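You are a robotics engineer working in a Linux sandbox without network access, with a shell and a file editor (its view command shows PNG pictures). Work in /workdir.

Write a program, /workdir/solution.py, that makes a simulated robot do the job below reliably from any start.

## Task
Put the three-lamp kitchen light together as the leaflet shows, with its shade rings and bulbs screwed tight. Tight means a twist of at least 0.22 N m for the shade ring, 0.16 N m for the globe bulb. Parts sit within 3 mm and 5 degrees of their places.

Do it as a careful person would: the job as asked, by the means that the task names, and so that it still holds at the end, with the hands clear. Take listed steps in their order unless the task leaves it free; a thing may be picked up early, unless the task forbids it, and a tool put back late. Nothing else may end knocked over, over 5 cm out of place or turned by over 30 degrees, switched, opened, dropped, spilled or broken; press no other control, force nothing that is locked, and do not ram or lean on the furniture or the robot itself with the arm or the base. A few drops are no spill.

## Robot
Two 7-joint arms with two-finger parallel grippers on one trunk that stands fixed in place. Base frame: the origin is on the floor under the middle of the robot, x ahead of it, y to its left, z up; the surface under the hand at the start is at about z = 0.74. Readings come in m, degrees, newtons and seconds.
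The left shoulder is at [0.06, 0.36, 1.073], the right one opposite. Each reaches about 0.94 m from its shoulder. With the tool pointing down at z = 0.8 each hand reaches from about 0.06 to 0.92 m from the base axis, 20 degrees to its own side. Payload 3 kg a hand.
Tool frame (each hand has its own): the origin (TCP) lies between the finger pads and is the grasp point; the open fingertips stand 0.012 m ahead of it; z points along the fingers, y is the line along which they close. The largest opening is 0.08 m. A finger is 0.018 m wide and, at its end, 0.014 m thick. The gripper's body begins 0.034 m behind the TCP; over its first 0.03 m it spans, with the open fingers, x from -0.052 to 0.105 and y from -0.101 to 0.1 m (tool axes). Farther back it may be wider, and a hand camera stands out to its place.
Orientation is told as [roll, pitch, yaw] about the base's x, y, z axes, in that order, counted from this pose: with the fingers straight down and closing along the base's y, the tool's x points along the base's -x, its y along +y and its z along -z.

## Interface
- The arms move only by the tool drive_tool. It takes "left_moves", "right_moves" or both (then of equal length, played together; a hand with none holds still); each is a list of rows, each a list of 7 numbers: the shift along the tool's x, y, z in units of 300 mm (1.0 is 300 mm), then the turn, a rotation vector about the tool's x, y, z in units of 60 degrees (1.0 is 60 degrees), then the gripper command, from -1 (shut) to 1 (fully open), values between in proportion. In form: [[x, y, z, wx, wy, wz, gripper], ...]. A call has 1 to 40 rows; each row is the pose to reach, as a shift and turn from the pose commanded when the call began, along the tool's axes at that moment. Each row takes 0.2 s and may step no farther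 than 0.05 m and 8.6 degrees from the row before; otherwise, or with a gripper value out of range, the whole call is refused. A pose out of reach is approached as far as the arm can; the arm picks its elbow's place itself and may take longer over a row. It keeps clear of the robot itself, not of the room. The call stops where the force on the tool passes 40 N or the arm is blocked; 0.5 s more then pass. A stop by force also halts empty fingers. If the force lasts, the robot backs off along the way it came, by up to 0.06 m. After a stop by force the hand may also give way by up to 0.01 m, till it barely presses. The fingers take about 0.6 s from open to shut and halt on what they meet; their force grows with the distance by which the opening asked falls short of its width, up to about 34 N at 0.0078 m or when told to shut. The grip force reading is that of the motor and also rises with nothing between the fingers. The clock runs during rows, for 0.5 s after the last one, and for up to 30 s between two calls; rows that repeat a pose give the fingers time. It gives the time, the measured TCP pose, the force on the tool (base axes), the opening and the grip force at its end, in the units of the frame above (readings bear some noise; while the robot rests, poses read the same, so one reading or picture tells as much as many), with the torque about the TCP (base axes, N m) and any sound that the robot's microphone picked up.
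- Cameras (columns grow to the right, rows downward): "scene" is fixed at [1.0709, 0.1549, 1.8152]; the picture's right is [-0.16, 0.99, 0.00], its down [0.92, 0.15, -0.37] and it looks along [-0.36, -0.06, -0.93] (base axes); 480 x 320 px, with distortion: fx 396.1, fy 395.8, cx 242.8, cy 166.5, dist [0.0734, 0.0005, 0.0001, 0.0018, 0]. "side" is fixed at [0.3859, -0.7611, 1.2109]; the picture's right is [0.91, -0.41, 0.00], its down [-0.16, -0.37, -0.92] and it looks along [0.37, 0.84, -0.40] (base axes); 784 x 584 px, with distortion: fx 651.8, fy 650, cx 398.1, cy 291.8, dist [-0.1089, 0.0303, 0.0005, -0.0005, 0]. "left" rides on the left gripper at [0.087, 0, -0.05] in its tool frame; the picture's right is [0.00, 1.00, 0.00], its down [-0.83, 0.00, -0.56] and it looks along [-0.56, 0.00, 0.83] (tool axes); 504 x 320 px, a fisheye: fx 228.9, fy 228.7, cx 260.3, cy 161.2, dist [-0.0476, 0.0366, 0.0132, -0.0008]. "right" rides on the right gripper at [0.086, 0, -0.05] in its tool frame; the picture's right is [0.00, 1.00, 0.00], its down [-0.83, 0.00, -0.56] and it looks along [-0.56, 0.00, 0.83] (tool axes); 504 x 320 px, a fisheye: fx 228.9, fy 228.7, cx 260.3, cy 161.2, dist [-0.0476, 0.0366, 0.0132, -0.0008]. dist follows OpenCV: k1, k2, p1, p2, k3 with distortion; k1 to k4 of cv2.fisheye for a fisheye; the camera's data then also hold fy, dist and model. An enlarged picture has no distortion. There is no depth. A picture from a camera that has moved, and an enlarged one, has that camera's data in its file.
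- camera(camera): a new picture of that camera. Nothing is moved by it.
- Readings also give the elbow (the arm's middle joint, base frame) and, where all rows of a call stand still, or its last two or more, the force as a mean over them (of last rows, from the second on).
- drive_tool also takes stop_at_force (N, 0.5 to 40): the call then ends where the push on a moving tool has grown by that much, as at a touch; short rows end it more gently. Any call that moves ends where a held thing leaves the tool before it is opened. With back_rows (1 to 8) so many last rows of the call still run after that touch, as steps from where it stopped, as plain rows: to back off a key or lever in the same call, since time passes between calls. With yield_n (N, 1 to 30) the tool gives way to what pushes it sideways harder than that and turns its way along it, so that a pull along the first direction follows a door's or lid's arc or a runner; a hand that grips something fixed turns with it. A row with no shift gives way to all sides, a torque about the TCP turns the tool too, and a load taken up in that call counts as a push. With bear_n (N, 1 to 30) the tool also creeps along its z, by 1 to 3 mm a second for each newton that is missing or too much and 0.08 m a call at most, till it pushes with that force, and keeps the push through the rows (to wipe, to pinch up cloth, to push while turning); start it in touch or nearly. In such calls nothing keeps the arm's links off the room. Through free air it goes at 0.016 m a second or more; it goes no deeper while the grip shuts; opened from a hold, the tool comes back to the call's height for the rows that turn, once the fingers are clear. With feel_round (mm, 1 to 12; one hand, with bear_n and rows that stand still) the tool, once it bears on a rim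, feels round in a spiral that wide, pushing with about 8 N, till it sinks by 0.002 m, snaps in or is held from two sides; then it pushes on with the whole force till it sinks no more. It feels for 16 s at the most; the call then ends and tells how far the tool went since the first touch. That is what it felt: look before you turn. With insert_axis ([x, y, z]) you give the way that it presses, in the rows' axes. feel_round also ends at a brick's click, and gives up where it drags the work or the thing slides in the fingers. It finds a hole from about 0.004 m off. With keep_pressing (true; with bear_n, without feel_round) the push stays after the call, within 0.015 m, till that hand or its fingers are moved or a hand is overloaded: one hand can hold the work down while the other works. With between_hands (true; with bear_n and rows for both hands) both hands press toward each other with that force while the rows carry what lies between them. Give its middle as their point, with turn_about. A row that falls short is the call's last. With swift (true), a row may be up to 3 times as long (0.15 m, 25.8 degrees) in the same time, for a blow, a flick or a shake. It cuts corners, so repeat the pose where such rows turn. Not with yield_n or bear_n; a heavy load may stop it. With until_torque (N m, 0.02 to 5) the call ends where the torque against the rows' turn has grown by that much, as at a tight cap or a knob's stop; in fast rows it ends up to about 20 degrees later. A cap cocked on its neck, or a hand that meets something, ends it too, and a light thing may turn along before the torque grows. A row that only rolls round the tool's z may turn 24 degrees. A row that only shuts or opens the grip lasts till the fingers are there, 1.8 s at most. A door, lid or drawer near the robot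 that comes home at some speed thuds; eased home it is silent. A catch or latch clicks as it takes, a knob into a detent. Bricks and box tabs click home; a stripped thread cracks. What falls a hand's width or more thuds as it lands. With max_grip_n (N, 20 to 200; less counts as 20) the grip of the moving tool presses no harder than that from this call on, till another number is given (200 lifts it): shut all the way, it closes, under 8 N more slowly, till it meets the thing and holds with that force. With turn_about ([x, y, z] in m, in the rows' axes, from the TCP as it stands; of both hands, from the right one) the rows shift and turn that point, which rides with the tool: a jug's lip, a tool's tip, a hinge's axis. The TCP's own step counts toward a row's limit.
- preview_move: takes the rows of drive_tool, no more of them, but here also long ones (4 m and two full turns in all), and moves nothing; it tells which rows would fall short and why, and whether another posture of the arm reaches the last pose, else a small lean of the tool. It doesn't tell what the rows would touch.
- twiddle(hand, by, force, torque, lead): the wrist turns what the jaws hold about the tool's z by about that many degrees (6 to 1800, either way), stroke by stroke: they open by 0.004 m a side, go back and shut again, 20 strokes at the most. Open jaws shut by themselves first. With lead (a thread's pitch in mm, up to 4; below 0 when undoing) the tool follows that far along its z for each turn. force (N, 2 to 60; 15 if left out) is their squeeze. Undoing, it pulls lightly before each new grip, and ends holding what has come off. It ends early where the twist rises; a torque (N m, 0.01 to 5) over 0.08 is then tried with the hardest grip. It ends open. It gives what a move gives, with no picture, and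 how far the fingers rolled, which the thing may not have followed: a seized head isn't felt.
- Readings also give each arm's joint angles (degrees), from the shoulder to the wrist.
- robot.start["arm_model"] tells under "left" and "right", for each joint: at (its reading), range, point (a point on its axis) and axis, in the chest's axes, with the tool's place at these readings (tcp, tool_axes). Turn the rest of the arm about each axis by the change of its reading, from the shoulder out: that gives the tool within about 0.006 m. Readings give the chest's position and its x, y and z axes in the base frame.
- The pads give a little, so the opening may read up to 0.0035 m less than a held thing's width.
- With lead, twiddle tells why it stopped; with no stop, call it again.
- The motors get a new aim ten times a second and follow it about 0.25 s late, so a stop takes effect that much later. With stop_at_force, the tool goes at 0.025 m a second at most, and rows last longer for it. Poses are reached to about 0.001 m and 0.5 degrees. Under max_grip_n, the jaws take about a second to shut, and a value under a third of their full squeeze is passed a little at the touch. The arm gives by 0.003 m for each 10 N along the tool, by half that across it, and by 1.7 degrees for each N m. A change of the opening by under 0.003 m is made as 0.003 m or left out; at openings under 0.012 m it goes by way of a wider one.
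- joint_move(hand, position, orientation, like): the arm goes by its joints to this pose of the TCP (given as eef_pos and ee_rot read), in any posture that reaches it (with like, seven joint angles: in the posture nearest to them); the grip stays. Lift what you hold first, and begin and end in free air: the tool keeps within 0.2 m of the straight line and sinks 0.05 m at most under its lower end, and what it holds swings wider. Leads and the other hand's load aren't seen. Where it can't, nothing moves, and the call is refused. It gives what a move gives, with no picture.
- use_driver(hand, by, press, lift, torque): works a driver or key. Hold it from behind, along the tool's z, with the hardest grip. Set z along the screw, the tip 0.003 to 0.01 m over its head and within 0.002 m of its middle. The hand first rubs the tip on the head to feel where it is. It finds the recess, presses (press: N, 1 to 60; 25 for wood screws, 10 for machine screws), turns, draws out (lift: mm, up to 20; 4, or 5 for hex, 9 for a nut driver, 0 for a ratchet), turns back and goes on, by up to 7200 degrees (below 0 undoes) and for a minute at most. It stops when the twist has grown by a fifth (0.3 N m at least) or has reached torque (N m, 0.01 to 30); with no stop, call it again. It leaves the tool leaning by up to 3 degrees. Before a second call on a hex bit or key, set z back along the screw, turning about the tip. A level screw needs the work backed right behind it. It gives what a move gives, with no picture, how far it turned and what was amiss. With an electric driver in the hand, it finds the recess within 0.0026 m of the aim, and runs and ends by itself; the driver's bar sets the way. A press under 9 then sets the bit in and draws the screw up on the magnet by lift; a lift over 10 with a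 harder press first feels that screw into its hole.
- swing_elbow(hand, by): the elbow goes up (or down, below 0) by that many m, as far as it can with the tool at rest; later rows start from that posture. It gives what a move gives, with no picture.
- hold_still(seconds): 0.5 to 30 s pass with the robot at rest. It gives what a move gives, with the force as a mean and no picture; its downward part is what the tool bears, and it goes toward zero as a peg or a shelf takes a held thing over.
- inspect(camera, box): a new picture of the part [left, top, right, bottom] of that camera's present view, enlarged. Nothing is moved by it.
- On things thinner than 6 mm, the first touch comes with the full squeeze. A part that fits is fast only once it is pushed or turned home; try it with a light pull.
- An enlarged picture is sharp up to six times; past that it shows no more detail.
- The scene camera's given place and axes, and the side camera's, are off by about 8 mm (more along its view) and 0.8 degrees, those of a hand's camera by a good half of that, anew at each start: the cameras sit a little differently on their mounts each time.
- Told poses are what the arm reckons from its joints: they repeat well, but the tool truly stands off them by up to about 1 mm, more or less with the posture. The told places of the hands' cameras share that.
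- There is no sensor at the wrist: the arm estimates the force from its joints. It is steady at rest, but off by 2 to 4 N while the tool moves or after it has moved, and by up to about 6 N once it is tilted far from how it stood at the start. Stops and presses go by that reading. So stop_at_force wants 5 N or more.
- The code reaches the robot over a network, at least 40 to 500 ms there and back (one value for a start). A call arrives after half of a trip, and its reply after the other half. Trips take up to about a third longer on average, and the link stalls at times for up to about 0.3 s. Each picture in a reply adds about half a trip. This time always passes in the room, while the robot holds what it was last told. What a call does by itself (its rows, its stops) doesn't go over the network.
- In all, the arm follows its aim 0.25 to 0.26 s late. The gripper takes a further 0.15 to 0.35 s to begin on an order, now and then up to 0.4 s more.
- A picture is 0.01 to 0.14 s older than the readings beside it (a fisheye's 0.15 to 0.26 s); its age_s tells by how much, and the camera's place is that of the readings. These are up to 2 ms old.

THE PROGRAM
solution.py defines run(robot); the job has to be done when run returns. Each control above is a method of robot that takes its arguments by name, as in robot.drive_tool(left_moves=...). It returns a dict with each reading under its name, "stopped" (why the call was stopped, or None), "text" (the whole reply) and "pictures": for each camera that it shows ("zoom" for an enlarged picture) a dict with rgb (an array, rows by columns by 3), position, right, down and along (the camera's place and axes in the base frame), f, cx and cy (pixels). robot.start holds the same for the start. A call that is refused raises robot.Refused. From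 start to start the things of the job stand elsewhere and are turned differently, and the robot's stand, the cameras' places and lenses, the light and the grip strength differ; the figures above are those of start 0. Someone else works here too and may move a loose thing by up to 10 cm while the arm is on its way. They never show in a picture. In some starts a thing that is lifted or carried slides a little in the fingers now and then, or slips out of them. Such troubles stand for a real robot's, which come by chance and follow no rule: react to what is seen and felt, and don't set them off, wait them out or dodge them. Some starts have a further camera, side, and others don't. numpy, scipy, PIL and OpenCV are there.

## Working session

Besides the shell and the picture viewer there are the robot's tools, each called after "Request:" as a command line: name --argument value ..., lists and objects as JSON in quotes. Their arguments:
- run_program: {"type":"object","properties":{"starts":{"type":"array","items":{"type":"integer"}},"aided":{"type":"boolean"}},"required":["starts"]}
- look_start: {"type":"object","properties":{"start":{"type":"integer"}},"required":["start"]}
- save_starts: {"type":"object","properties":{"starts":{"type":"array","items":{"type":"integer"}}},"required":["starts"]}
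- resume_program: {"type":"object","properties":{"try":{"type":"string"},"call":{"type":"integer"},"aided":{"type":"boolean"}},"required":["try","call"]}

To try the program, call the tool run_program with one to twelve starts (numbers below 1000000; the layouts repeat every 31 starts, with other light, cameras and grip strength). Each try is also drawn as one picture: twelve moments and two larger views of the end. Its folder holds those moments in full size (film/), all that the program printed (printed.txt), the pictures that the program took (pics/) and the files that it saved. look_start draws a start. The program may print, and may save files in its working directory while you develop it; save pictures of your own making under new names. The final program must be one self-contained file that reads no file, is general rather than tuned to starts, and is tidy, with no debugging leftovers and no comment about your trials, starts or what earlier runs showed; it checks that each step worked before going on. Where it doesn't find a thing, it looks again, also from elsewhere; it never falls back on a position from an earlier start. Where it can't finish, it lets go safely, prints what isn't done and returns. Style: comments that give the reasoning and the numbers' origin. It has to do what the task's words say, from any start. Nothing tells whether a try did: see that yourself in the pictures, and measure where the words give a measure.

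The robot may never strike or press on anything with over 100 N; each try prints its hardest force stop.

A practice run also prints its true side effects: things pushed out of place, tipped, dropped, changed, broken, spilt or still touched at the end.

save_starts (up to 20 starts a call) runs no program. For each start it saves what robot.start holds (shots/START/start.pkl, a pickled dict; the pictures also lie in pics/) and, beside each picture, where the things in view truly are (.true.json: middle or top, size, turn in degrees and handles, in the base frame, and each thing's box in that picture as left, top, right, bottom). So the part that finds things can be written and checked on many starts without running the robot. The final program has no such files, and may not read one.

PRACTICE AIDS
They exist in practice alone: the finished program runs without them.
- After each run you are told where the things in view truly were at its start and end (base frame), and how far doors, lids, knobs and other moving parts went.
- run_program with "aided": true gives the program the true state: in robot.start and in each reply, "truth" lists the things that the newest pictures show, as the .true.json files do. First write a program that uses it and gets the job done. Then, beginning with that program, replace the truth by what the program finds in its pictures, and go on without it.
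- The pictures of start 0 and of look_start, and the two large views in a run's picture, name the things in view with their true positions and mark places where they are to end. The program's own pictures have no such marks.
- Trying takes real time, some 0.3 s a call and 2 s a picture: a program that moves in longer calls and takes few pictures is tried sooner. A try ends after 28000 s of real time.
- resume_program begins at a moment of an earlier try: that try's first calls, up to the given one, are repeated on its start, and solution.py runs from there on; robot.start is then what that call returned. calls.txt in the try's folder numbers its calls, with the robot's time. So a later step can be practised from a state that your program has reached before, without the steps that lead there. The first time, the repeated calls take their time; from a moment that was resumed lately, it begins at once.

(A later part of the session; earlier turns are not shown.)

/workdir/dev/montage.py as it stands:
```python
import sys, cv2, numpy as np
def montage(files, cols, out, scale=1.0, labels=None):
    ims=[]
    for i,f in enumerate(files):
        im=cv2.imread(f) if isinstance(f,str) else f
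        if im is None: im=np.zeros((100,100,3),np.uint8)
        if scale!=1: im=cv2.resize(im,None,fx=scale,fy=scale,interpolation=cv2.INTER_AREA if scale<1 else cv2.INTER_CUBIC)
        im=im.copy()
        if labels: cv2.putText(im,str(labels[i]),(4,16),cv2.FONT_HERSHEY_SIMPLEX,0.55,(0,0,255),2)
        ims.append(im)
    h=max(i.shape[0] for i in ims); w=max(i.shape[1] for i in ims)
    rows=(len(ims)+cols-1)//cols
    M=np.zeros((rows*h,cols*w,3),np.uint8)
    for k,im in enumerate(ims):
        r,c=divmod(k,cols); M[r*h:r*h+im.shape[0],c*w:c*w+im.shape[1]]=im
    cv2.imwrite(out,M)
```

Request:
run_program --starts '[17,19,24]' --aided true

```text
start 17: the program ran to its end; ended at 103 s after 66 calls; force stops 0; side effects: none; picture: runs/011_start17/film.png
truly, at the start (base frame, m): three-lamp light bar middle [0.77, 0.124, 0.793], turned -97.0 degrees; brass sleeve middle [0.64, 0.331, 0.757], turned -90.0 degrees; barn shade middle [0.655, 0.46, 0.757], turned -81.0 degrees; brass sleeve middle [0.644, 0.243, 0.757], turned -100.0 degrees; barn shade middle [0.846, 0.491, 0.757], turned -88.0 degrees; brass sleeve middle [0.601, 0.167, 0.757], turned -88.0 degrees; barn shade middle [0.872, -0.244, 0.757], turned -62.0 degrees; shade ring middle [0.619, 0.09, 0.748], turned -91.0 degrees; globe bulb middle [0.66, -0.196, 0.783], turned -79.0 degrees; shade ring middle [0.639, 0.014, 0.748], turned -94.0 degrees; globe bulb middle [0.672, -0.26, 0.783], turned -79.0 degrees; shade ring middle [0.65, -0.077, 0.748], turned -88.0 degrees; globe bulb middle [0.684, -0.324, 0.783], turned -79.0 degrees; bulb holder card middle [0.672, -0.26, 0.752], turned -79.0 degrees
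truly, at the end (base frame, m): three-lamp light bar middle [0.77, 0.123, 0.793], turned -97.0 degrees; brass sleeve middle [0.64, 0.331, 0.757], turned -90.0 degrees; barn shade middle [0.655, 0.46, 0.757], turned -81.0 degrees; brass sleeve middle [0.644, 0.243, 0.757], turned -100.0 degrees; barn shade middle [0.846, 0.491, 0.757], turned -88.0 degrees; brass sleeve middle [0.601, 0.167, 0.757], turned -88.0 degrees; barn shade middle [0.872, -0.244, 0.757], turned -62.0 degrees; shade ring middle [0.619, 0.09, 0.748], turned -91.0 degrees; globe bulb middle [0.66, -0.196, 0.783], turned -79.0 degrees; shade ring middle [0.639, 0.014, 0.748], turned -94.0 degrees; globe bulb middle [0.672, -0.26, 0.783], turned -79.0 degrees; shade ring middle [0.65, -0.077, 0.748], turned -88.0 degrees; globe bulb middle [0.75, -0.041, 0.862], turned -80.0 degrees; bulb holder card middle [0.672, -0.26, 0.752], turned -79.0 degrees; leaflet middle [1.1, 0.121, 0.873], turned -78.0 degrees
[ 0.684 -0.324  0.783] [ 0.684 -0.324  0.783]
grip t 25.8 [0.684, -0.3238, 0.7971] [0.0, 0.0, 101.1] F [-1.3, -0.2, -0.1] T [0.08, 0.03, 0.19] w 0.047 25.8  
over t 33.0 [0.7496, -0.0397, 0.9097] [0.0, 0.0, 101.1] F [-0.3, 0.3, 0.1] T [0.03, 0.16, 0.12] w 0.047 25.7  
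([0.75, -0.04, 0.895], -80.0, 0, [0.856, 0.934]) [ 0.74989156 -0.03977012  0.845     ]
down t 35.5 [0.7503, -0.0399, 0.8873] [0.0, -0.1, 101.1] F [0.6, 1.1, 0.0] T [-0.09, 0.13, 0.11] w 0.047 26.3 STOP stopped in row 7 (right hand): the force on the tool changed by as much as was asked; the 
([0.751, -0.04, 0.873], -80.0, 0, [0.834, 0.911])
free ([0.751, -0.04, 0.873], -80.0, 0, [0.834, 0.911])
relift ([0.75, -0.04, 0.892], -80.0, 1, [0.853, 0.931])
down t 43.3 [0.7498, -0.0411, 0.8927] [0.1, 0.0, 101.1] F [-1.2, -1.7, 1.2] T [-0.06, 0.1, 0.07] w 0.047 25.9 STOP stopped in row 5 (right hand): the force on the tool changed by as much as was asked; the 
tw t 51.8 [0.7498, -0.0389, 0.8895] [0.0, 0.2, -70.8] F [-0.1, 2.9, -0.6] T [0.11, 0.11, 0.04] w 0.0455 26.0  
([0.751, -0.042, 0.87], 10.0, 0, [0.831, 0.909]) None
tw t 61.4 [0.7497, -0.0413, 0.8874] [0.0, 0.0, -81.5] F [-2.0, -2.5, 0.5] T [0.09, 0.08, 0.07] w 0.0461 26.1  
([0.75, -0.041, 0.867], 100.0, 0, [0.829, 0.906]) None
tw t 71.9 [0.7498, -0.0403, 0.8857] [-0.1, 0.0, -82.7] F [0.2, 0.8, 0.0] T [-0.03, 0.11, 0.08] w 0.0458 25.8  
([0.75, -0.041, 0.865], -170.0, 0, [0.826, 0.903]) None
tw t 83.7 [0.7497, -0.0403, 0.8831] [0.1, 0.1, -75.4] F [-0.5, -0.4, -0.5] T [0.1, 0.19, -0.16] w 0.0458 26.4 STOP stopped in row 15 (right hand): the torque grew by the amount asked; the commanded pose is
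([0.75, -0.041, 0.862], -73.0, 0, [0.823, 0.901]) None
75.5 0.26 -76.0 -97.0  | 72.5 0.3 -79.0 -97.0  | 70.3 0.75 -80.0 -97.0  | 67.2 0.6 -80.0 -97.0  | 64.2 0.58 -80.0 -97.0  | 61.0 0.47 -80.0 -97.0  | 57.8 0.34 -80.0 -97.0  | 55.3 0.63 -80.0 -97.0  | ([0.75, -0.041, 0.862], -80.0, 0, [0.823, 0.9]) real 315.214727640152

start 19: the program ran to its end; ended at 108 s after 63 calls; force stops 0; side effects: none; picture: runs/011_start19/film.png
truly, at the start (base frame, m): three-lamp light bar middle [0.769, 0.136, 0.793], turned -89.0 degrees; brass sleeve middle [0.674, 0.345, 0.757], turned -94.0 degrees; barn shade middle [0.663, 0.468, 0.757], turned -86.0 degrees; brass sleeve middle [0.617, 0.253, 0.757], turned -118.0 degrees; barn shade middle [0.926, 0.393, 0.757], turned -98.0 degrees; brass sleeve middle [0.583, 0.168, 0.757], turned -89.0 degrees; barn shade middle [0.809, -0.261, 0.757], turned -93.0 degrees; shade ring middle [0.666, 0.163, 0.748], turned -91.0 degrees; globe bulb middle [0.607, -0.205, 0.783], turned -74.0 degrees; shade ring middle [0.62, 0.04, 0.748], turned -111.0 degrees; globe bulb middle [0.625, -0.268, 0.783], turned -74.0 degrees; shade ring middle [0.67, -0.1, 0.748], turned -91.0 degrees; globe bulb middle [0.643, -0.33, 0.783], turned -74.0 degrees; bulb holder card middle [0.625, -0.268, 0.752], turned -74.0 degrees
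truly, at the end (base frame, m): three-lamp light bar middle [0.768, 0.135, 0.793], turned -89.0 degrees; brass sleeve middle [0.674, 0.345, 0.757], turned -94.0 degrees; barn shade middle [0.663, 0.468, 0.757], turned -86.0 degrees; brass sleeve middle [0.617, 0.253, 0.757], turned -118.0 degrees; barn shade middle [0.926, 0.393, 0.757], turned -98.0 degrees; brass sleeve middle [0.583, 0.168, 0.757], turned -89.0 degrees; barn shade middle [0.809, -0.261, 0.757], turned -93.0 degrees; shade ring middle [0.666, 0.163, 0.748], turned -91.0 degrees; globe bulb middle [0.607, -0.205, 0.783], turned -74.0 degrees; shade ring middle [0.62, 0.04, 0.748], turned -111.0 degrees; globe bulb middle [0.625, -0.268, 0.783], turned -74.0 degrees; shade ring middle [0.67, -0.1, 0.748], turned -91.0 degrees; globe bulb middle [0.772, -0.029, 0.867], turned 33.0 degrees; bulb holder card middle [0.625, -0.268, 0.752], turned -74.0 degrees; leaflet middle [1.087, 0.066, 0.873], turned -92.0 degrees
[ 0.643 -0.33   0.783] [ 0.643 -0.33   0.783]
grip t 34.9 [0.6426, -0.3305, 0.7968] [-0.3, 0.2, 106.0] F [-1.7, 0.9, -0.2] T [-0.27, -0.21, 0.09] w 0.047 37.9  
over t 42.6 [0.7719, -0.0286, 0.9101] [-0.1, 0.3, 106.0] F [-1.2, 0.1, -0.9] T [-0.15, -0.01, 0.07] w 0.047 38.4  
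([0.772, -0.028, 0.896], -74.0, 0, [0.857, 0.935]) [ 0.77187965 -0.02897487  0.845     ]
down t 46.2 [0.7719, -0.0292, 0.8868] [0.2, 0.2, 106.0] F [0.9, 2.1, 1.6] T [-0.2, 0.18, 0.03] w 0.047 37.8 STOP stopped in row 7 (right hand): the force on the tool changed by as much as was asked; the 
([0.772, -0.028, 0.873], -73.0, 1, [0.834, 0.912])
free ([0.773, -0.028, 0.873], -73.0, 0, [0.834, 0.911])
relift ([0.773, -0.029, 0.892], -73.0, 1, [0.853, 0.931])
down t 56.7 [0.7723, -0.03, 0.894] [0.3, 0.2, 106.3] F [-0.1, 0.6, 1.4] T [-0.17, 0.03, 0.2] w 0.047 37.9 STOP stopped in row 4 (right hand): the force on the tool changed by as much as was asked; the 
tw t 65.9 [0.7719, -0.0275, 0.8911] [-0.1, 0.1, -71.3] F [0.0, 3.1, -0.1] T [-0.35, -0.03, 0.24] w 0.0459 37.8  
([0.773, -0.031, 0.87], 18.0, 0, [0.831, 0.909]) None
tw t 77.0 [0.7723, -0.0304, 0.8894] [0.1, -0.1, -80.3] F [-4.1, -4.3, 0.6] T [-0.11, -0.5, 0.05] w 0.0451 37.6  
([0.772, -0.03, 0.867], 109.0, 0, [0.829, 0.906]) None
tw t 86.4 [0.7722, -0.0297, 0.8892] [0.1, 0.0, 138.6] F [-1.6, 0.6, 0.5] T [-0.15, -0.02, 0.18] w 0.0451 38.1 STOP stopped in row 4 (right hand): the torque grew by the amount asked; the commanded pose is 
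([0.772, -0.029, 0.867], 57.0, 0, [0.828, 0.905]) None
88.1 0.1 54.0 -89.0  | 85.3 0.13 51.0 -89.0  | 82.1 0.15 48.0 -89.0  | 79.1 0.24 45.0 -89.0  | 76.0 0.29 42.0 -89.0  | 73.3 0.13 39.0 -89.0  | 70.1 0.01 36.0 -89.0  | 67.3 0.05 33.0 -89.0  | ([0.772, -0.029, 0.867], 33.0, 0, [0.828, 0.905]) real 312.4263813495636

start 24: the program ran to its end; ended at 98 s after 64 calls; force stops 0; side effects: none; picture: runs/011_start24/film.png
truly, at the start (base frame, m): three-lamp light bar middle [0.759, 0.13, 0.793], turned -90.0 degrees; brass sleeve middle [0.666, 0.362, 0.757], turned -85.0 degrees; barn shade middle [0.649, 0.486, 0.757], turned -95.0 degrees; brass sleeve middle [0.64, 0.241, 0.757], turned -89.0 degrees; barn shade middle [0.92, 0.471, 0.757], turned -121.0 degrees; brass sleeve middle [0.635, 0.175, 0.757], turned -90.0 degrees; barn shade middle [0.863, -0.286, 0.757], turned -121.0 degrees; shade ring middle [0.668, 0.097, 0.748], turned -78.0 degrees; globe bulb middle [0.612, -0.202, 0.783], turned -65.0 degrees; shade ring middle [0.594, -0.001, 0.748], turned -93.0 degrees; globe bulb middle [0.639, -0.261, 0.783], turned -65.0 degrees; shade ring middle [0.594, -0.083, 0.748], turned -106.0 degrees; globe bulb middle [0.666, -0.32, 0.783], turned -65.0 degrees; bulb holder card middle [0.639, -0.261, 0.752], turned -65.0 degrees
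truly, at the end (base frame, m): three-lamp light bar middle [0.759, 0.13, 0.793], turned -90.0 degrees; brass sleeve middle [0.666, 0.362, 0.757], turned -85.0 degrees; barn shade middle [0.649, 0.486, 0.757], turned -95.0 degrees; brass sleeve middle [0.64, 0.241, 0.757], turned -89.0 degrees; barn shade middle [0.92, 0.471, 0.757], turned -121.0 degrees; brass sleeve middle [0.635, 0.175, 0.757], turned -90.0 degrees; barn shade middle [0.863, -0.286, 0.757], turned -121.0 degrees; shade ring middle [0.668, 0.097, 0.748], turned -78.0 degrees; globe bulb middle [0.612, -0.202, 0.783], turned -65.0 degrees; shade ring middle [0.594, -0.001, 0.748], turned -93.0 degrees; globe bulb middle [0.639, -0.261, 0.783], turned -65.0 degrees; shade ring middle [0.594, -0.083, 0.748], turned -106.0 degrees; globe bulb middle [0.758, -0.035, 0.862], turned -64.0 degrees; leaflet middle [0.967, 0.13, 0.873], turned -85.0 degrees; bulb holder card middle [0.639, -0.261, 0.752], turned -65.0 degrees
[ 0.666 -0.32   0.783] [ 0.666 -0.32   0.783]
grip t 22.5 [0.6657, -0.3193, 0.7984] [0.0, -0.2, 115.0] F [-1.3, 1.0, -0.7] T [-0.13, 0.03, -0.01] w 0.0463 32.8  
over t 29.8 [0.759, -0.0356, 0.9097] [0.1, 0.2, 115.4] F [-0.1, -0.6, 1.0] T [0.01, 0.19, 0.18] w 0.0462 33.0  
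([0.759, -0.036, 0.894], -65.0, 1, [0.855, 0.933]) [ 0.759 -0.035  0.845]
down t 32.1 [0.7587, -0.0348, 0.889] [0.2, 0.2, 114.8] F [-0.7, 0.5, 0.9] T [-0.09, -0.1, 0.13] w 0.0461 32.2 STOP stopped in row 6 (right hand): the force on the tool changed by as much as was asked; the 
([0.759, -0.035, 0.873], -66.0, 0, [0.834, 0.911])
free ([0.759, -0.035, 0.873], -66.0, 0, [0.834, 0.911])
relift ([0.759, -0.035, 0.893], -66.0, 1, [0.854, 0.932])
down t 39.5 [0.7586, -0.0347, 0.8961] [0.3, 0.2, 114.8] F [-0.9, -0.5, 0.3] T [-0.12, -0.15, -0.15] w 0.0461 32.9 STOP stopped in row 4 (right hand): the force on the tool changed by as much as was asked; the 
tw t 47.5 [0.7591, -0.034, 0.8929] [0.1, 0.2, -71.2] F [1.0, 3.6, -0.2] T [-0.14, 0.09, 0.06] w 0.0451 32.4  
([0.76, -0.038, 0.87], 28.0, 0, [0.831, 0.909]) None
tw t 57.5 [0.7593, -0.0357, 0.8912] [0.2, 0.1, -82.0] F [-4.1, -3.4, 1.1] T [-0.09, -0.33, 0.21] w 0.0451 33.1  
([0.759, -0.034, 0.867], 118.0, 0, [0.829, 0.906]) None
tw t 68.2 [0.7588, -0.0353, 0.8891] [0.0, 0.1, -82.4] F [-0.8, 0.4, 0.3] T [-0.06, 0.01, 0.03] w 0.0451 33.3  
([0.759, -0.035, 0.865], -153.0, 0, [0.826, 0.903]) None
tw t 80.3 [0.7589, -0.0345, 0.8865] [0.0, 0.0, -74.0] F [0.0, -0.3, -0.4] T [-0.16, 0.17, 0.12] w 0.0449 33.0 STOP stopped in row 15 (right hand): the torque grew by the amount asked; the commanded pose is
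([0.759, -0.035, 0.862], -54.0, 0, [0.823, 0.901]) None
75.7 0.33 -57.0 -90.0  | 72.6 0.54 -60.0 -90.0  | 69.8 0.28 -63.0 -90.0  | 68.0 1.07 -64.0 -90.0  | 64.7 0.84 -64.0 -90.0  | 61.7 0.85 -64.0 -90.0  | 58.4 0.85 -64.0 -90.0  | 55.5 0.81 -64.0 -90.0  | ([0.758, -0.035, 0.862], -64.0, 0, [0.823, 0.9]) real 306.7316801548004
```

```bash
cd /workdir; ls runs; for d in runs/01[1-3]*; do echo $d; cut -c1-420 $d/printed.txt; done
```

```text
003_start0
004_start0
005_start0
006_start0
007_start0
008_start0
009_start0
010_start0
011_start17
011_start19
011_start24
runs/011_start17
[ 0.684 -0.324  0.783] [ 0.684 -0.324  0.783]
grip t 25.8 [0.684, -0.3238, 0.7971] [0.0, 0.0, 101.1] F [-1.3, -0.2, -0.1] T [0.08, 0.03, 0.19] w 0.047 25.8  
over t 33.0 [0.7496, -0.0397, 0.9097] [0.0, 0.0, 101.1] F [-0.3, 0.3, 0.1] T [0.03, 0.16, 0.12] w 0.047 25.7  
([0.75, -0.04, 0.895], -80.0, 0, [0.856, 0.934]) [ 0.74989156 -0.03977012  0.845     ]
down t 35.5 [0.7503, -0.0399, 0.8873] [0.0, -0.1, 101.1] F [0.6, 1.1, 0.0] T [-0.09, 0.13, 0.11] w 0.047 26.3 STOP stopped in row 7 (right hand): the force on the tool changed by as much as was asked; the 
([0.751, -0.04, 0.873], -80.0, 0, [0.834, 0.911])
free ([0.751, -0.04, 0.873], -80.0, 0, [0.834, 0.911])
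relift ([0.75, -0.04, 0.892], -80.0, 1, [0.853, 0.931])
down t 43.3 [0.7498, -0.0411, 0.8927] [0.1, 0.0, 101.1] F [-1.2, -1.7, 1.2] T [-0.06, 0.1, 0.07] w 0.047 25.9 STOP stopped in row 5 (right hand): the force on the tool changed by as much as was asked; the 
tw t 51.8 [0.7498, -0.0389, 0.8895] [0.0, 0.2, -70.8] F [-0.1, 2.9, -0.6] T [0.11, 0.11, 0.04] w 0.0455 26.0  
([0.751, -0.042, 0.87], 10.0, 0, [0.831, 0.909]) None
tw t 61.4 [0.7497, -0.0413, 0.8874] [0.0, 0.0, -81.5] F [-2.0, -2.5, 0.5] T [0.09, 0.08, 0.07] w 0.0461 26.1  
([0.75, -0.041, 0.867], 100.0, 0, [0.829, 0.906]) None
tw t 71.9 [0.7498, -0.0403, 0.8857] [-0.1, 0.0, -82.7] F [0.2, 0.8, 0.0] T [-0.03, 0.11, 0.08] w 0.0458 25.8  
([0.75, -0.041, 0.865], -170.0, 0, [0.826, 0.903]) None
tw t 83.7 [0.7497, -0.0403, 0.8831] [0.1, 0.1, -75.4] F [-0.5, -0.4, -0.5] T [0.1, 0.19, -0.16] w 0.0458 26.4 STOP stopped in row 15 (right hand): the torque grew by the amount asked; the commanded pose is
([0.75, -0.041, 0.862], -73.0, 0, [0.823, 0.901]) None
75.5 0.26 -76.0 -97.0  | 72.5 0.3 -79.0 -97.0  | 70.3 0.75 -80.0 -97.0  | 67.2 0.6 -80.0 -97.0  | 64.2 0.58 -80.0 -97.0  | 61.0 0.47 -80.0 -97.0  | 57.8 0.34 -80.0 -97.0  | 55.3 0.63 -80.0 -97.0  | ([0.75, -0.041, 0.862], -80.0, 0, [0.823, 0.9]) real 315.214727640152
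runs/011_start19
[ 0.643 -0.33   0.783] [ 0.643 -0.33   0.783]
grip t 34.9 [0.6426, -0.3305, 0.7968] [-0.3, 0.2, 106.0] F [-1.7, 0.9, -0.2] T [-0.27, -0.21, 0.09] w 0.047 37.9  
over t 42.6 [0.7719, -0.0286, 0.9101] [-0.1, 0.3, 106.0] F [-1.2, 0.1, -0.9] T [-0.15, -0.01, 0.07] w 0.047 38.4  
([0.772, -0.028, 0.896], -74.0, 0, [0.857, 0.935]) [ 0.77187965 -0.02897487  0.845     ]
down t 46.2 [0.7719, -0.0292, 0.8868] [0.2, 0.2, 106.0] F [0.9, 2.1, 1.6] T [-0.2, 0.18, 0.03] w 0.047 37.8 STOP stopped in row 7 (right hand): the force on the tool changed by as much as was asked; the 
([0.772, -0.028, 0.873], -73.0, 1, [0.834, 0.912])
free ([0.773, -0.028, 0.873], -73.0, 0, [0.834, 0.911])
relift ([0.773, -0.029, 0.892], -73.0, 1, [0.853, 0.931])
down t 56.7 [0.7723, -0.03, 0.894] [0.3, 0.2, 106.3] F [-0.1, 0.6, 1.4] T [-0.17, 0.03, 0.2] w 0.047 37.9 STOP stopped in row 4 (right hand): the force on the tool changed by as much as was asked; the 
tw t 65.9 [0.7719, -0.0275, 0.8911] [-0.1, 0.1, -71.3] F [0.0, 3.1, -0.1] T [-0.35, -0.03, 0.24] w 0.0459 37.8  
([0.773, -0.031, 0.87], 18.0, 0, [0.831, 0.909]) None
tw t 77.0 [0.7723, -0.0304, 0.8894] [0.1, -0.1, -80.3] F [-4.1, -4.3, 0.6] T [-0.11, -0.5, 0.05] w 0.0451 37.6  
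([0.772, -0.03, 0.867], 109.0, 0, [0.829, 0.906]) None
tw t 86.4 [0.7722, -0.0297, 0.8892] [0.1, 0.0, 138.6] F [-1.6, 0.6, 0.5] T [-0.15, -0.02, 0.18] w 0.0451 38.1 STOP stopped in row 4 (right hand): the torque grew by the amount asked; the commanded pose is 
([0.772, -0.029, 0.867], 57.0, 0, [0.828, 0.905]) None
88.1 0.1 54.0 -89.0  | 85.3 0.13 51.0 -89.0  | 82.1 0.15 48.0 -89.0  | 79.1 0.24 45.0 -89.0  | 76.0 0.29 42.0 -89.0  | 73.3 0.13 39.0 -89.0  | 70.1 0.01 36.0 -89.0  | 67.3 0.05 33.0 -89.0  | ([0.772, -0.029, 0.867], 33.0, 0, [0.828, 0.905]) real 312.4263813495636
runs/011_start24
[ 0.666 -0.32   0.783] [ 0.666 -0.32   0.783]
grip t 22.5 [0.6657, -0.3193, 0.7984] [0.0, -0.2, 115.0] F [-1.3, 1.0, -0.7] T [-0.13, 0.03, -0.01] w 0.0463 32.8  
over t 29.8 [0.759, -0.0356, 0.9097] [0.1, 0.2, 115.4] F [-0.1, -0.6, 1.0] T [0.01, 0.19, 0.18] w 0.0462 33.0  
([0.759, -0.036, 0.894], -65.0, 1, [0.855, 0.933]) [ 0.759 -0.035  0.845]
down t 32.1 [0.7587, -0.0348, 0.889] [0.2, 0.2, 114.8] F [-0.7, 0.5, 0.9] T [-0.09, -0.1, 0.13] w 0.0461 32.2 STOP stopped in row 6 (right hand): the force on the tool changed by as much as was asked; the 
([0.759, -0.035, 0.873], -66.0, 0, [0.834, 0.911])
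free ([0.759, -0.035, 0.873], -66.0, 0, [0.834, 0.911])
relift ([0.759, -0.035, 0.893], -66.0, 1, [0.854, 0.932])
down t 39.5 [0.7586, -0.0347, 0.8961] [0.3, 0.2, 114.8] F [-0.9, -0.5, 0.3] T [-0.12, -0.15, -0.15] w 0.0461 32.9 STOP stopped in row 4 (right hand): the force on the tool changed by as much as was asked; the 
tw t 47.5 [0.7591, -0.034, 0.8929] [0.1, 0.2, -71.2] F [1.0, 3.6, -0.2] T [-0.14, 0.09, 0.06] w 0.0451 32.4  
([0.76, -0.038, 0.87], 28.0, 0, [0.831, 0.909]) None
tw t 57.5 [0.7593, -0.0357, 0.8912] [0.2, 0.1, -82.0] F [-4.1, -3.4, 1.1] T [-0.09, -0.33, 0.21] w 0.0451 33.1  
([0.759, -0.034, 0.867], 118.0, 0, [0.829, 0.906]) None
tw t 68.2 [0.7588, -0.0353, 0.8891] [0.0, 0.1, -82.4] F [-0.8, 0.4, 0.3] T [-0.06, 0.01, 0.03] w 0.0451 33.3  
([0.759, -0.035, 0.865], -153.0, 0, [0.826, 0.903]) None
tw t 80.3 [0.7589, -0.0345, 0.8865] [0.0, 0.0, -74.0] F [0.0, -0.3, -0.4] T [-0.16, 0.17, 0.12] w 0.0449 33.0 STOP stopped in row 15 (right hand): the torque grew by the amount asked; the commanded pose is
([0.759, -0.035, 0.862], -54.0, 0, [0.823, 0.901]) None
75.7 0.33 -57.0 -90.0  | 72.6 0.54 -60.0 -90.0  | 69.8 0.28 -63.0 -90.0  | 68.0 1.07 -64.0 -90.0  | 64.7 0.84 -64.0 -90.0  | 61.7 0.85 -64.0 -90.0  | 58.4 0.85 -64.0 -90.0  | 55.5 0.81 -64.0 -90.0  | ([0.758, -0.035, 0.862], -64.0, 0, [0.823, 0.9]) real 306.7316801548004
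```

```bash
cd /workdir && ls dev runs && cat dev/base.py
```

```text
dev:
base.py
cal1.py
geo.py
montage.py
reach.py
stats.py

runs:
003_start0
004_start0
005_start0
006_start0
007_start0
008_start0
009_start0
010_start0
011_start17
011_start19
011_start24
import numpy as np, cv2, json, pickle, time
from scipy.spatial.transform import Rotation as Rot
R0=np.diag([-1.,1.,-1.])
def rot_of(rpy): return Rot.from_euler('xyz',rpy,degrees=True).as_matrix()@R0
def rpy_of(R): return Rot.from_matrix(R@R0).as_euler('xyz',degrees=True)
class Ctl:
    def __init__(s,robot):
        s.r=robot; s.last=dict(robot.start); s.g={h:np.clip(robot.start[h+'_gripper_width']/0.04-1,-1,1) for h in('left','right')}
        s.n=0
    def up(s,o):
        s.last.update(o); return o
    def pose(s,h): return np.array(s.last[h+'_eef_pos']),rot_of(s.last[h+'_ee_rot'])
    def rows(s,h,p,R=None,g=None,step=0.03,astep=7,hold=0):
        p0,Ra=s.pose(h)
        if R is None: R=Ra
        if g is None: g=s.g[h]
        d=Ra.T@(np.array(p)-p0); w=Rot.from_matrix(Ra.T@R).as_rotvec(degrees=True)
        n=int(max(1,np.ceil(np.linalg.norm(d)/step),np.ceil(np.linalg.norm(w)/astep)))
        return [[*(d*k/n/0.3),*(w*k/n/60),float(g)] for k in list(range(1,n+1))+[n]*hold]
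    def move(s,h,p,R=None,g=None,step=0.03,astep=7,hold=0,**kw):
        while True:
            rows=s.rows(h,p,R,g,step,astep,hold)
            if g is not None: s.g[h]=g
            o=s.up(s.r.drive_tool(**{h+'_moves':rows[:40]},**kw))
            if len(rows)<=40 or o['stopped']: return o
    def grip(s,h,g,n=1,**kw):
        s.g[h]=g
        return s.up(s.r.drive_tool(**{h+'_moves':[[0,0,0,0,0,0,g]]*n},**kw))
    def show(s,tag,h,o=None):
        o=o or s.last
        print(tag,'t',o.get('time'),o.get(h+'_eef_pos'),o.get(h+'_ee_rot'),'F',o.get(h+'_force'),'T',o.get(h+'_ft_torque'),'w',o.get(h+'_gripper_width'),o.get(h+'_finger_force'),'STOP' if o.get('stopped') else '',(o.get('stopped') or '')[:90])
    def save(s,name,pic):
        cv2.imwrite(name+'.png',pic['rgb'][...,::-1])
        pickle.dump((pic,{k:v for k,v in s.last.items() if k!='pictures'}),open(name+'.pkl','wb'))
def things(o,name): return [t for t in o['truth'] if t['name']==name] if isinstance(o['truth'],list) else [t for t in o['truth']['things'] if t['name']==name]
def project(p,P):
    P=np.atleast_2d(P)-p['position']; M=np.array([p['right'],p['down'],p['along']]); q=P@M.T
    x,y=q[:,0]/q[:,2],q[:,1]/q[:,2]; fy=p.get('fy',p['f'])
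    if p.get('model')=='fisheye':
        r=np.hypot(q[:,0],q[:,1])+1e-12; th=np.arctan2(r,q[:,2]); k=p['dist']
        td=th*(1+k[0]*th**2+k[1]*th**4+k[2]*th**6+k[3]*th**8); x,y=q[:,0]/r*td,q[:,1]/r*td
    elif p.get('model')=='radial':
        k1,k2,p1,p2,k3=p['dist']; r2=x*x+y*y; g=1+k1*r2+k2*r2**2+k3*r2**3
        x,y=x*g+2*p1*x*y+p2*(r2+2*x*x),y*g+p1*(r2+2*y*y)+2*p2*x*y
    return np.c_[p['cx']+p['f']*x,p['cy']+fy*y]
def campose(c,h):
    s=c.r.start; p=dict(s['pictures'][h]); p0=np.array(s[h+'_eef_pos']); Ra=rot_of(s[h+'_ee_rot']); p1,Rb=c.pose(h); D=Rb@Ra.T
    p['position']=p1+D@(p['position']-p0)
    for k in('right','down','along'): p[k]=D@p[k]
    return p
def zoom(c,cam,P,rad,name=None):
    p=campose(c,cam) if cam in('left','right') else c.r.start['pictures'][cam]
    u=project(p,P)[0]; half=max(p['f']*rad/np.linalg.norm(np.array(P)-p['position']),20); H,W=p['rgb'].shape[:2]
    box=[int(max(0,u[0]-half)),int(max(0,u[1]-half)),int(min(W,u[0]+half)),int(min(H,u[1]+half))]
    o=c.r.inspect(camera=cam,box=box)
    if name: c.save(name,o['pictures']['zoom'])
    if 'truth' in o: c.truth=o['truth']
    return o
def tr(c,name,near):
    L=[t for t in c.truth if t['name']==name]
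    if not L: return None
    t=min(L,key=lambda t:np.linalg.norm(np.array(t['centre'][:2])-near[:2])); return t['centre'],t['yaw'],t['tilt'],t['foot_top_z']
def mkgo(c):
    def go(h,p,R=None,**k):
        o=c.move(h,p,R,**k)
        if o['stopped']: c.show('STOP',h); print(o['text'][-300:])
        elif np.linalg.norm(c.pose(h)[0]-p)>0.0006:
            if np.linalg.norm(c.pose(h)[0]-p)>0.003: c.show('SHORT '+str(p),h); print(extra(o))
            o=c.move(h,p,R,hold=1)
        return o
    return go
def extra(o):
    return ' | '.join(l for l in o['text'].split('\n') if not l.startswith(('left_','right_','chest','time')))
def prep(c,robot):
    P=dict(robot.start['pictures'])
    for k in('left','right','side','scene'):
        if k not in P: o=robot.camera(camera=k); P[k]=o['pictures'][k]; c.truth=o['truth']
    robot.start['pictures']=P
def resume(robot):
    o=robot.hold_still(seconds=0.5); robot.start.update({k:v for k,v in o.items() if k!='pictures'})
    c=Ctl(robot); robot.start['pictures']={}; prep(c,robot); return c,mkgo(c)
def roll(c,h,deg,g,hold=1,per=15,dz=0,**kw):
    n=int(np.ceil(abs(deg)/per))
    return c.up(c.r.drive_tool(**{h+'_moves':[[0,0,dz*k/n/0.3,0,0,deg*k/n/60,g] for k in list(range(1,n+1))+[n]*hold]},**kw))
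```

```bash
cd /workdir && cat dev/geo.py && cat dev/cal1.py && cat dev/stats.py && cat dev/reach.py
```

```text
import sys; sys.path.insert(0,'/workdir/dev')
from base import *
from scipy.optimize import least_squares
from scipy.ndimage import map_coordinates, gaussian_filter
from montage import montage
np.set_printoptions(precision=4,suppress=True,linewidth=200)
def load(f): return pickle.load(open(f+'.pkl','rb'))
def rectify(p,c,half,res):
    n=int(2*half/res); g=(np.arange(n)-(n-1)/2)*res
    X,Y=np.meshgrid(c[0]+g,c[1]+g,indexing='ij')
    uv=project(p,np.c_[X.ravel(),Y.ravel(),np.full(X.size,c[2])]).astype(np.float32)
    return cv2.remap(p['rgb'],uv[:,0].reshape(n,n),uv[:,1].reshape(n,n),cv2.INTER_LINEAR)
def edgepts(p,c,r,w,sign=0,n=96):
    a=np.arange(n)*2*np.pi/n; rr=r+np.linspace(-w,w,41)
    P=np.stack([c[0]+np.cos(a)[:,None]*rr,c[1]+np.sin(a)[:,None]*rr,np.full((n,41),c[2])],-1)
    uv=project(p,P.reshape(-1,3)); im=gaussian_filter(p['rgb'].astype(float),(1,1,0))
    V=np.stack([map_coordinates(im[...,k],uv[:,::-1].T,order=1,mode='nearest') for k in range(3)],-1).reshape(n,41,3)
    G=np.gradient(V,axis=1); G=np.linalg.norm(G,axis=2) if sign==0 else sign*G.sum(2)
    k=G[:,1:-1].argmax(1)+1; i=np.arange(n); d=0.5*(G[i,k-1]-G[i,k+1])/(G[i,k-1]-2*G[i,k]+G[i,k+1]-1e-9)
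    rad=r-w+(k+np.clip(d,-1,1))*2*w/40
    return project(p,np.c_[c[0]+np.cos(a)*rad,c[1]+np.sin(a)*rad,np.full(n,c[2])]),G[i,k]
def back(p,uv,z):
    d=np.c_[(uv[:,0]-p['cx'])/p['f'],(uv[:,1]-p['cy'])/p['f'],np.ones(len(uv))]@np.array([p['right'],p['down'],p['along']])
    return p['position']+d*((z-p['position'][2])/d[:,2])[:,None]
def fitc(p,c,r,ws=(0.003,0.0015,0.0008),sign=0):
    c=np.array(c,float)
    for w in ws:
        uv,g=edgepts(p,c,r,w,sign); Q=back(p,uv,c[2])
        s=least_squares(lambda x:(np.linalg.norm(Q[:,:2]-x[:2],axis=1)-x[2])*1e3,[c[0],c[1],r],loss='cauchy',f_scale=0.15)
        c[:2]=s.x[:2]; r=s.x[2]
    return c,r,uv[np.abs(s.fun)<0.25],np.median(np.abs(s.fun))
from geo import *
d='runs/005_start0/'
M=np.array([.775,.159,.845])
def coarse(p,c,r,half=0.035,res=0.0003):
    im=rectify(p,c,half,res).astype(np.float32)[...,2]
    n=int(r*1.3/res); g=np.arange(-n,n+1)*res; R=np.hypot(*np.meshgrid(g,g))
    T=((R>r)&(R<r+0.002)).astype(np.float32); T/=T.sum(); U=((R<r-0.0005)&(R>r-0.0025)).astype(np.float32); T-=U/U.sum()
    S=cv2.filter2D(im,-1,T); i,j=np.unravel_index(S.argmax(),S.shape); m=(im.shape[0]-1)/2
    return np.array([c[0]+(i-m)*res,c[1]+(j-m)*res,c[2]])
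obs=[]
for k in range(9):
    p,s=load(d+f'cal{k}'); c=coarse(p,M,0.0145)
    c1,r1,uv1,e1=fitc(p,c,0.0145,(0.0012,0.0008,0.0006),1); c2,r2,uv2,e2=fitc(p,c1,r1*1.17,(0.001,0.0006),-1)
    print(k,(c1-M)*1e3,r1*1e3,len(uv1),e1,(c2-M)*1e3,r2*1e3,len(uv2),e2)
    obs.append((p,rot_of(s['left_ee_rot']),uv1,uv2,s))
def fix(p,R,x):
    q=dict(p); q['position']=p['position']+R@x[:3]*1e-3; D=Rot.from_rotvec(R@x[3:6],degrees=True).as_matrix()
    for k in('right','down','along'): q[k]=D@p[k]
    return q
def res(x,split=False):
    o=[]
    for p,R,u1,u2,s in obs:
        q=fix(p,R,x); Q1=back(q,u1,0.845); Q2=back(q,u2,0.845)
        o.append(np.r_[np.linalg.norm(Q1[:,:2]-M[:2]-x[6:8]*1e-3,axis=1)*1e3-x[8],np.linalg.norm(Q2[:,:2]-M[:2]-x[6:8]*1e-3,axis=1)*1e3-x[9]])
    return o if split else np.concatenate(o)
s=least_squares(res,[0,0,0,0,0,0,0,0,15,18]); x=s.x; print(x,[round(float(np.sqrt(np.mean(r**2))),3) for r in res(x,True)])
for p,R,u1,u2,s in obs:
    c,r,_,e=fitc(fix(p,R,x),M+[x[6]*1e-3,x[7]*1e-3,0],x[8]*1e-3,(0.0008,0.0006),1); print((c-M)*1e3,r*1e3,e, R.T@(p['position']-s['left_eef_pos'])*1e3)
pickle.dump(x,open('tmp/cal0.pkl','wb'))
def F(n):
    p,s=load(d+n); return fix(p,rot_of(s['left_ee_rot']),x)
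a=np.radians(-97);u=np.array([np.cos(a),np.sin(a),0])
for sg in(-1,1):
    q=F(f'sock{sg}'); c=coarse(q,M+sg*.17*u,x[8]*1e-3); c,r,_,e=fitc(q,c,x[8]*1e-3,(0.001,0.0006),1); print(c,r,np.linalg.norm(c-M-[x[6]*1e-3,x[7]*1e-3,0]))
q=F('sleeve')
for r in(0.024,0.0215,0.020): print('sleeve',fitc(q,[.627,.211,.775],r,(0.001,0.0006))[:2])
q=F('shade')
print('shade',fitc(q,[.654,.502,.774],0.0725,(0.003,0.002),1)[:2],fitc(q,[.654,.502,.774],0.0725,(0.003,0.002),-1)[:2],fitc(q,[.654,.502,.742],0.021,(0.003,0.001),1)[:2])
print('eef based')
p0,R0_,_,_,s0=obs[0]; off=R0_.T@(p0['position']-s0['left_eef_pos']); ax={k:R0_.T@p0[k] for k in('right','down','along')}
o2=[]
for p,R,u1,u2,s in obs:
    q=dict(p); q['position']=s['left_eef_pos']+R@off
    print(np.round(Rot.from_matrix(np.array([p[k] for k in ax]).T@np.array([R@ax[k] for k in ax])).as_rotvec(degrees=True),2))
    for k in ax: q[k]=R@ax[k]
    o2.append((q,R,u1,u2,s))
obs=o2
s=least_squares(res,[0,0,0,0,0,0,0,0,15,18]); x=s.x; print(x,[round(float(np.sqrt(np.mean(r**2))),3) for r in res(x,True)])
import json,pickle,glob,numpy as np
np.set_printoptions(precision=3,suppress=True,linewidth=200)
def truth(i):
    T={}
    for f in glob.glob(f'shots/{i}/pics/*.true.json'):
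        for t in json.load(open(f))['things']:
            T[(t['name'],tuple(t['centre']))]=t
    return list(T.values())
if __name__=='__main__':
  from collections import defaultdict
  A=defaultdict(list)
  for i in range(31):
    s=pickle.load(open(f'shots/{i}/start.pkl','rb'))
    T=truth(i)
    print(i,len(T),'L',s['left_eef_pos'],s['left_ee_rot'],'R',s['right_eef_pos'],s['right_ee_rot'],'chest',s['chest position'], list(s['pictures']))
    for n in ['three-lamp light bar','barn shade','brass sleeve','shade ring','globe bulb','bulb holder card']:
        L=[t for t in T if t['name']==n]
        print('    ',n[-8:],[(t['centre'][0],t['centre'][1]) for t in L],L[0]['size'],L[0]['foot_top_z'],L[0]['yaw'])
        A[n]+=[t['centre'] for t in L]
    print('   other',[t for t in T if t['name'] not in A])
  for n in A: print(n,np.min(A[n],0),np.max(A[n],0))
import sys; sys.path.insert(0,'dev')
from stats import *
for i in range(31):
    T=truth(i)
    b=[t for t in T if t['name'].startswith('three')][0]
    a=np.radians(b['yaw']); u=np.array([np.cos(a),np.sin(a)]); c=np.array(b['centre'][:2])
    S=[c-0.165*u,c,c+0.165*u]
    L=np.array([.06,.36]);R=np.array([.06,-.36])
    d=lambda p:f'{np.linalg.norm(p-L):.3f}/{np.linalg.norm(p-R):.3f}'
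    sh=[np.array(t['centre'][:2]) for t in T if t['name']=='barn shade']
    print(i,b['yaw'],'sockets',[d(p) for p in S],'shades',[round(min(np.linalg.norm(p-L),np.linalg.norm(p-R))-0.0715,3) for p in sh])
```

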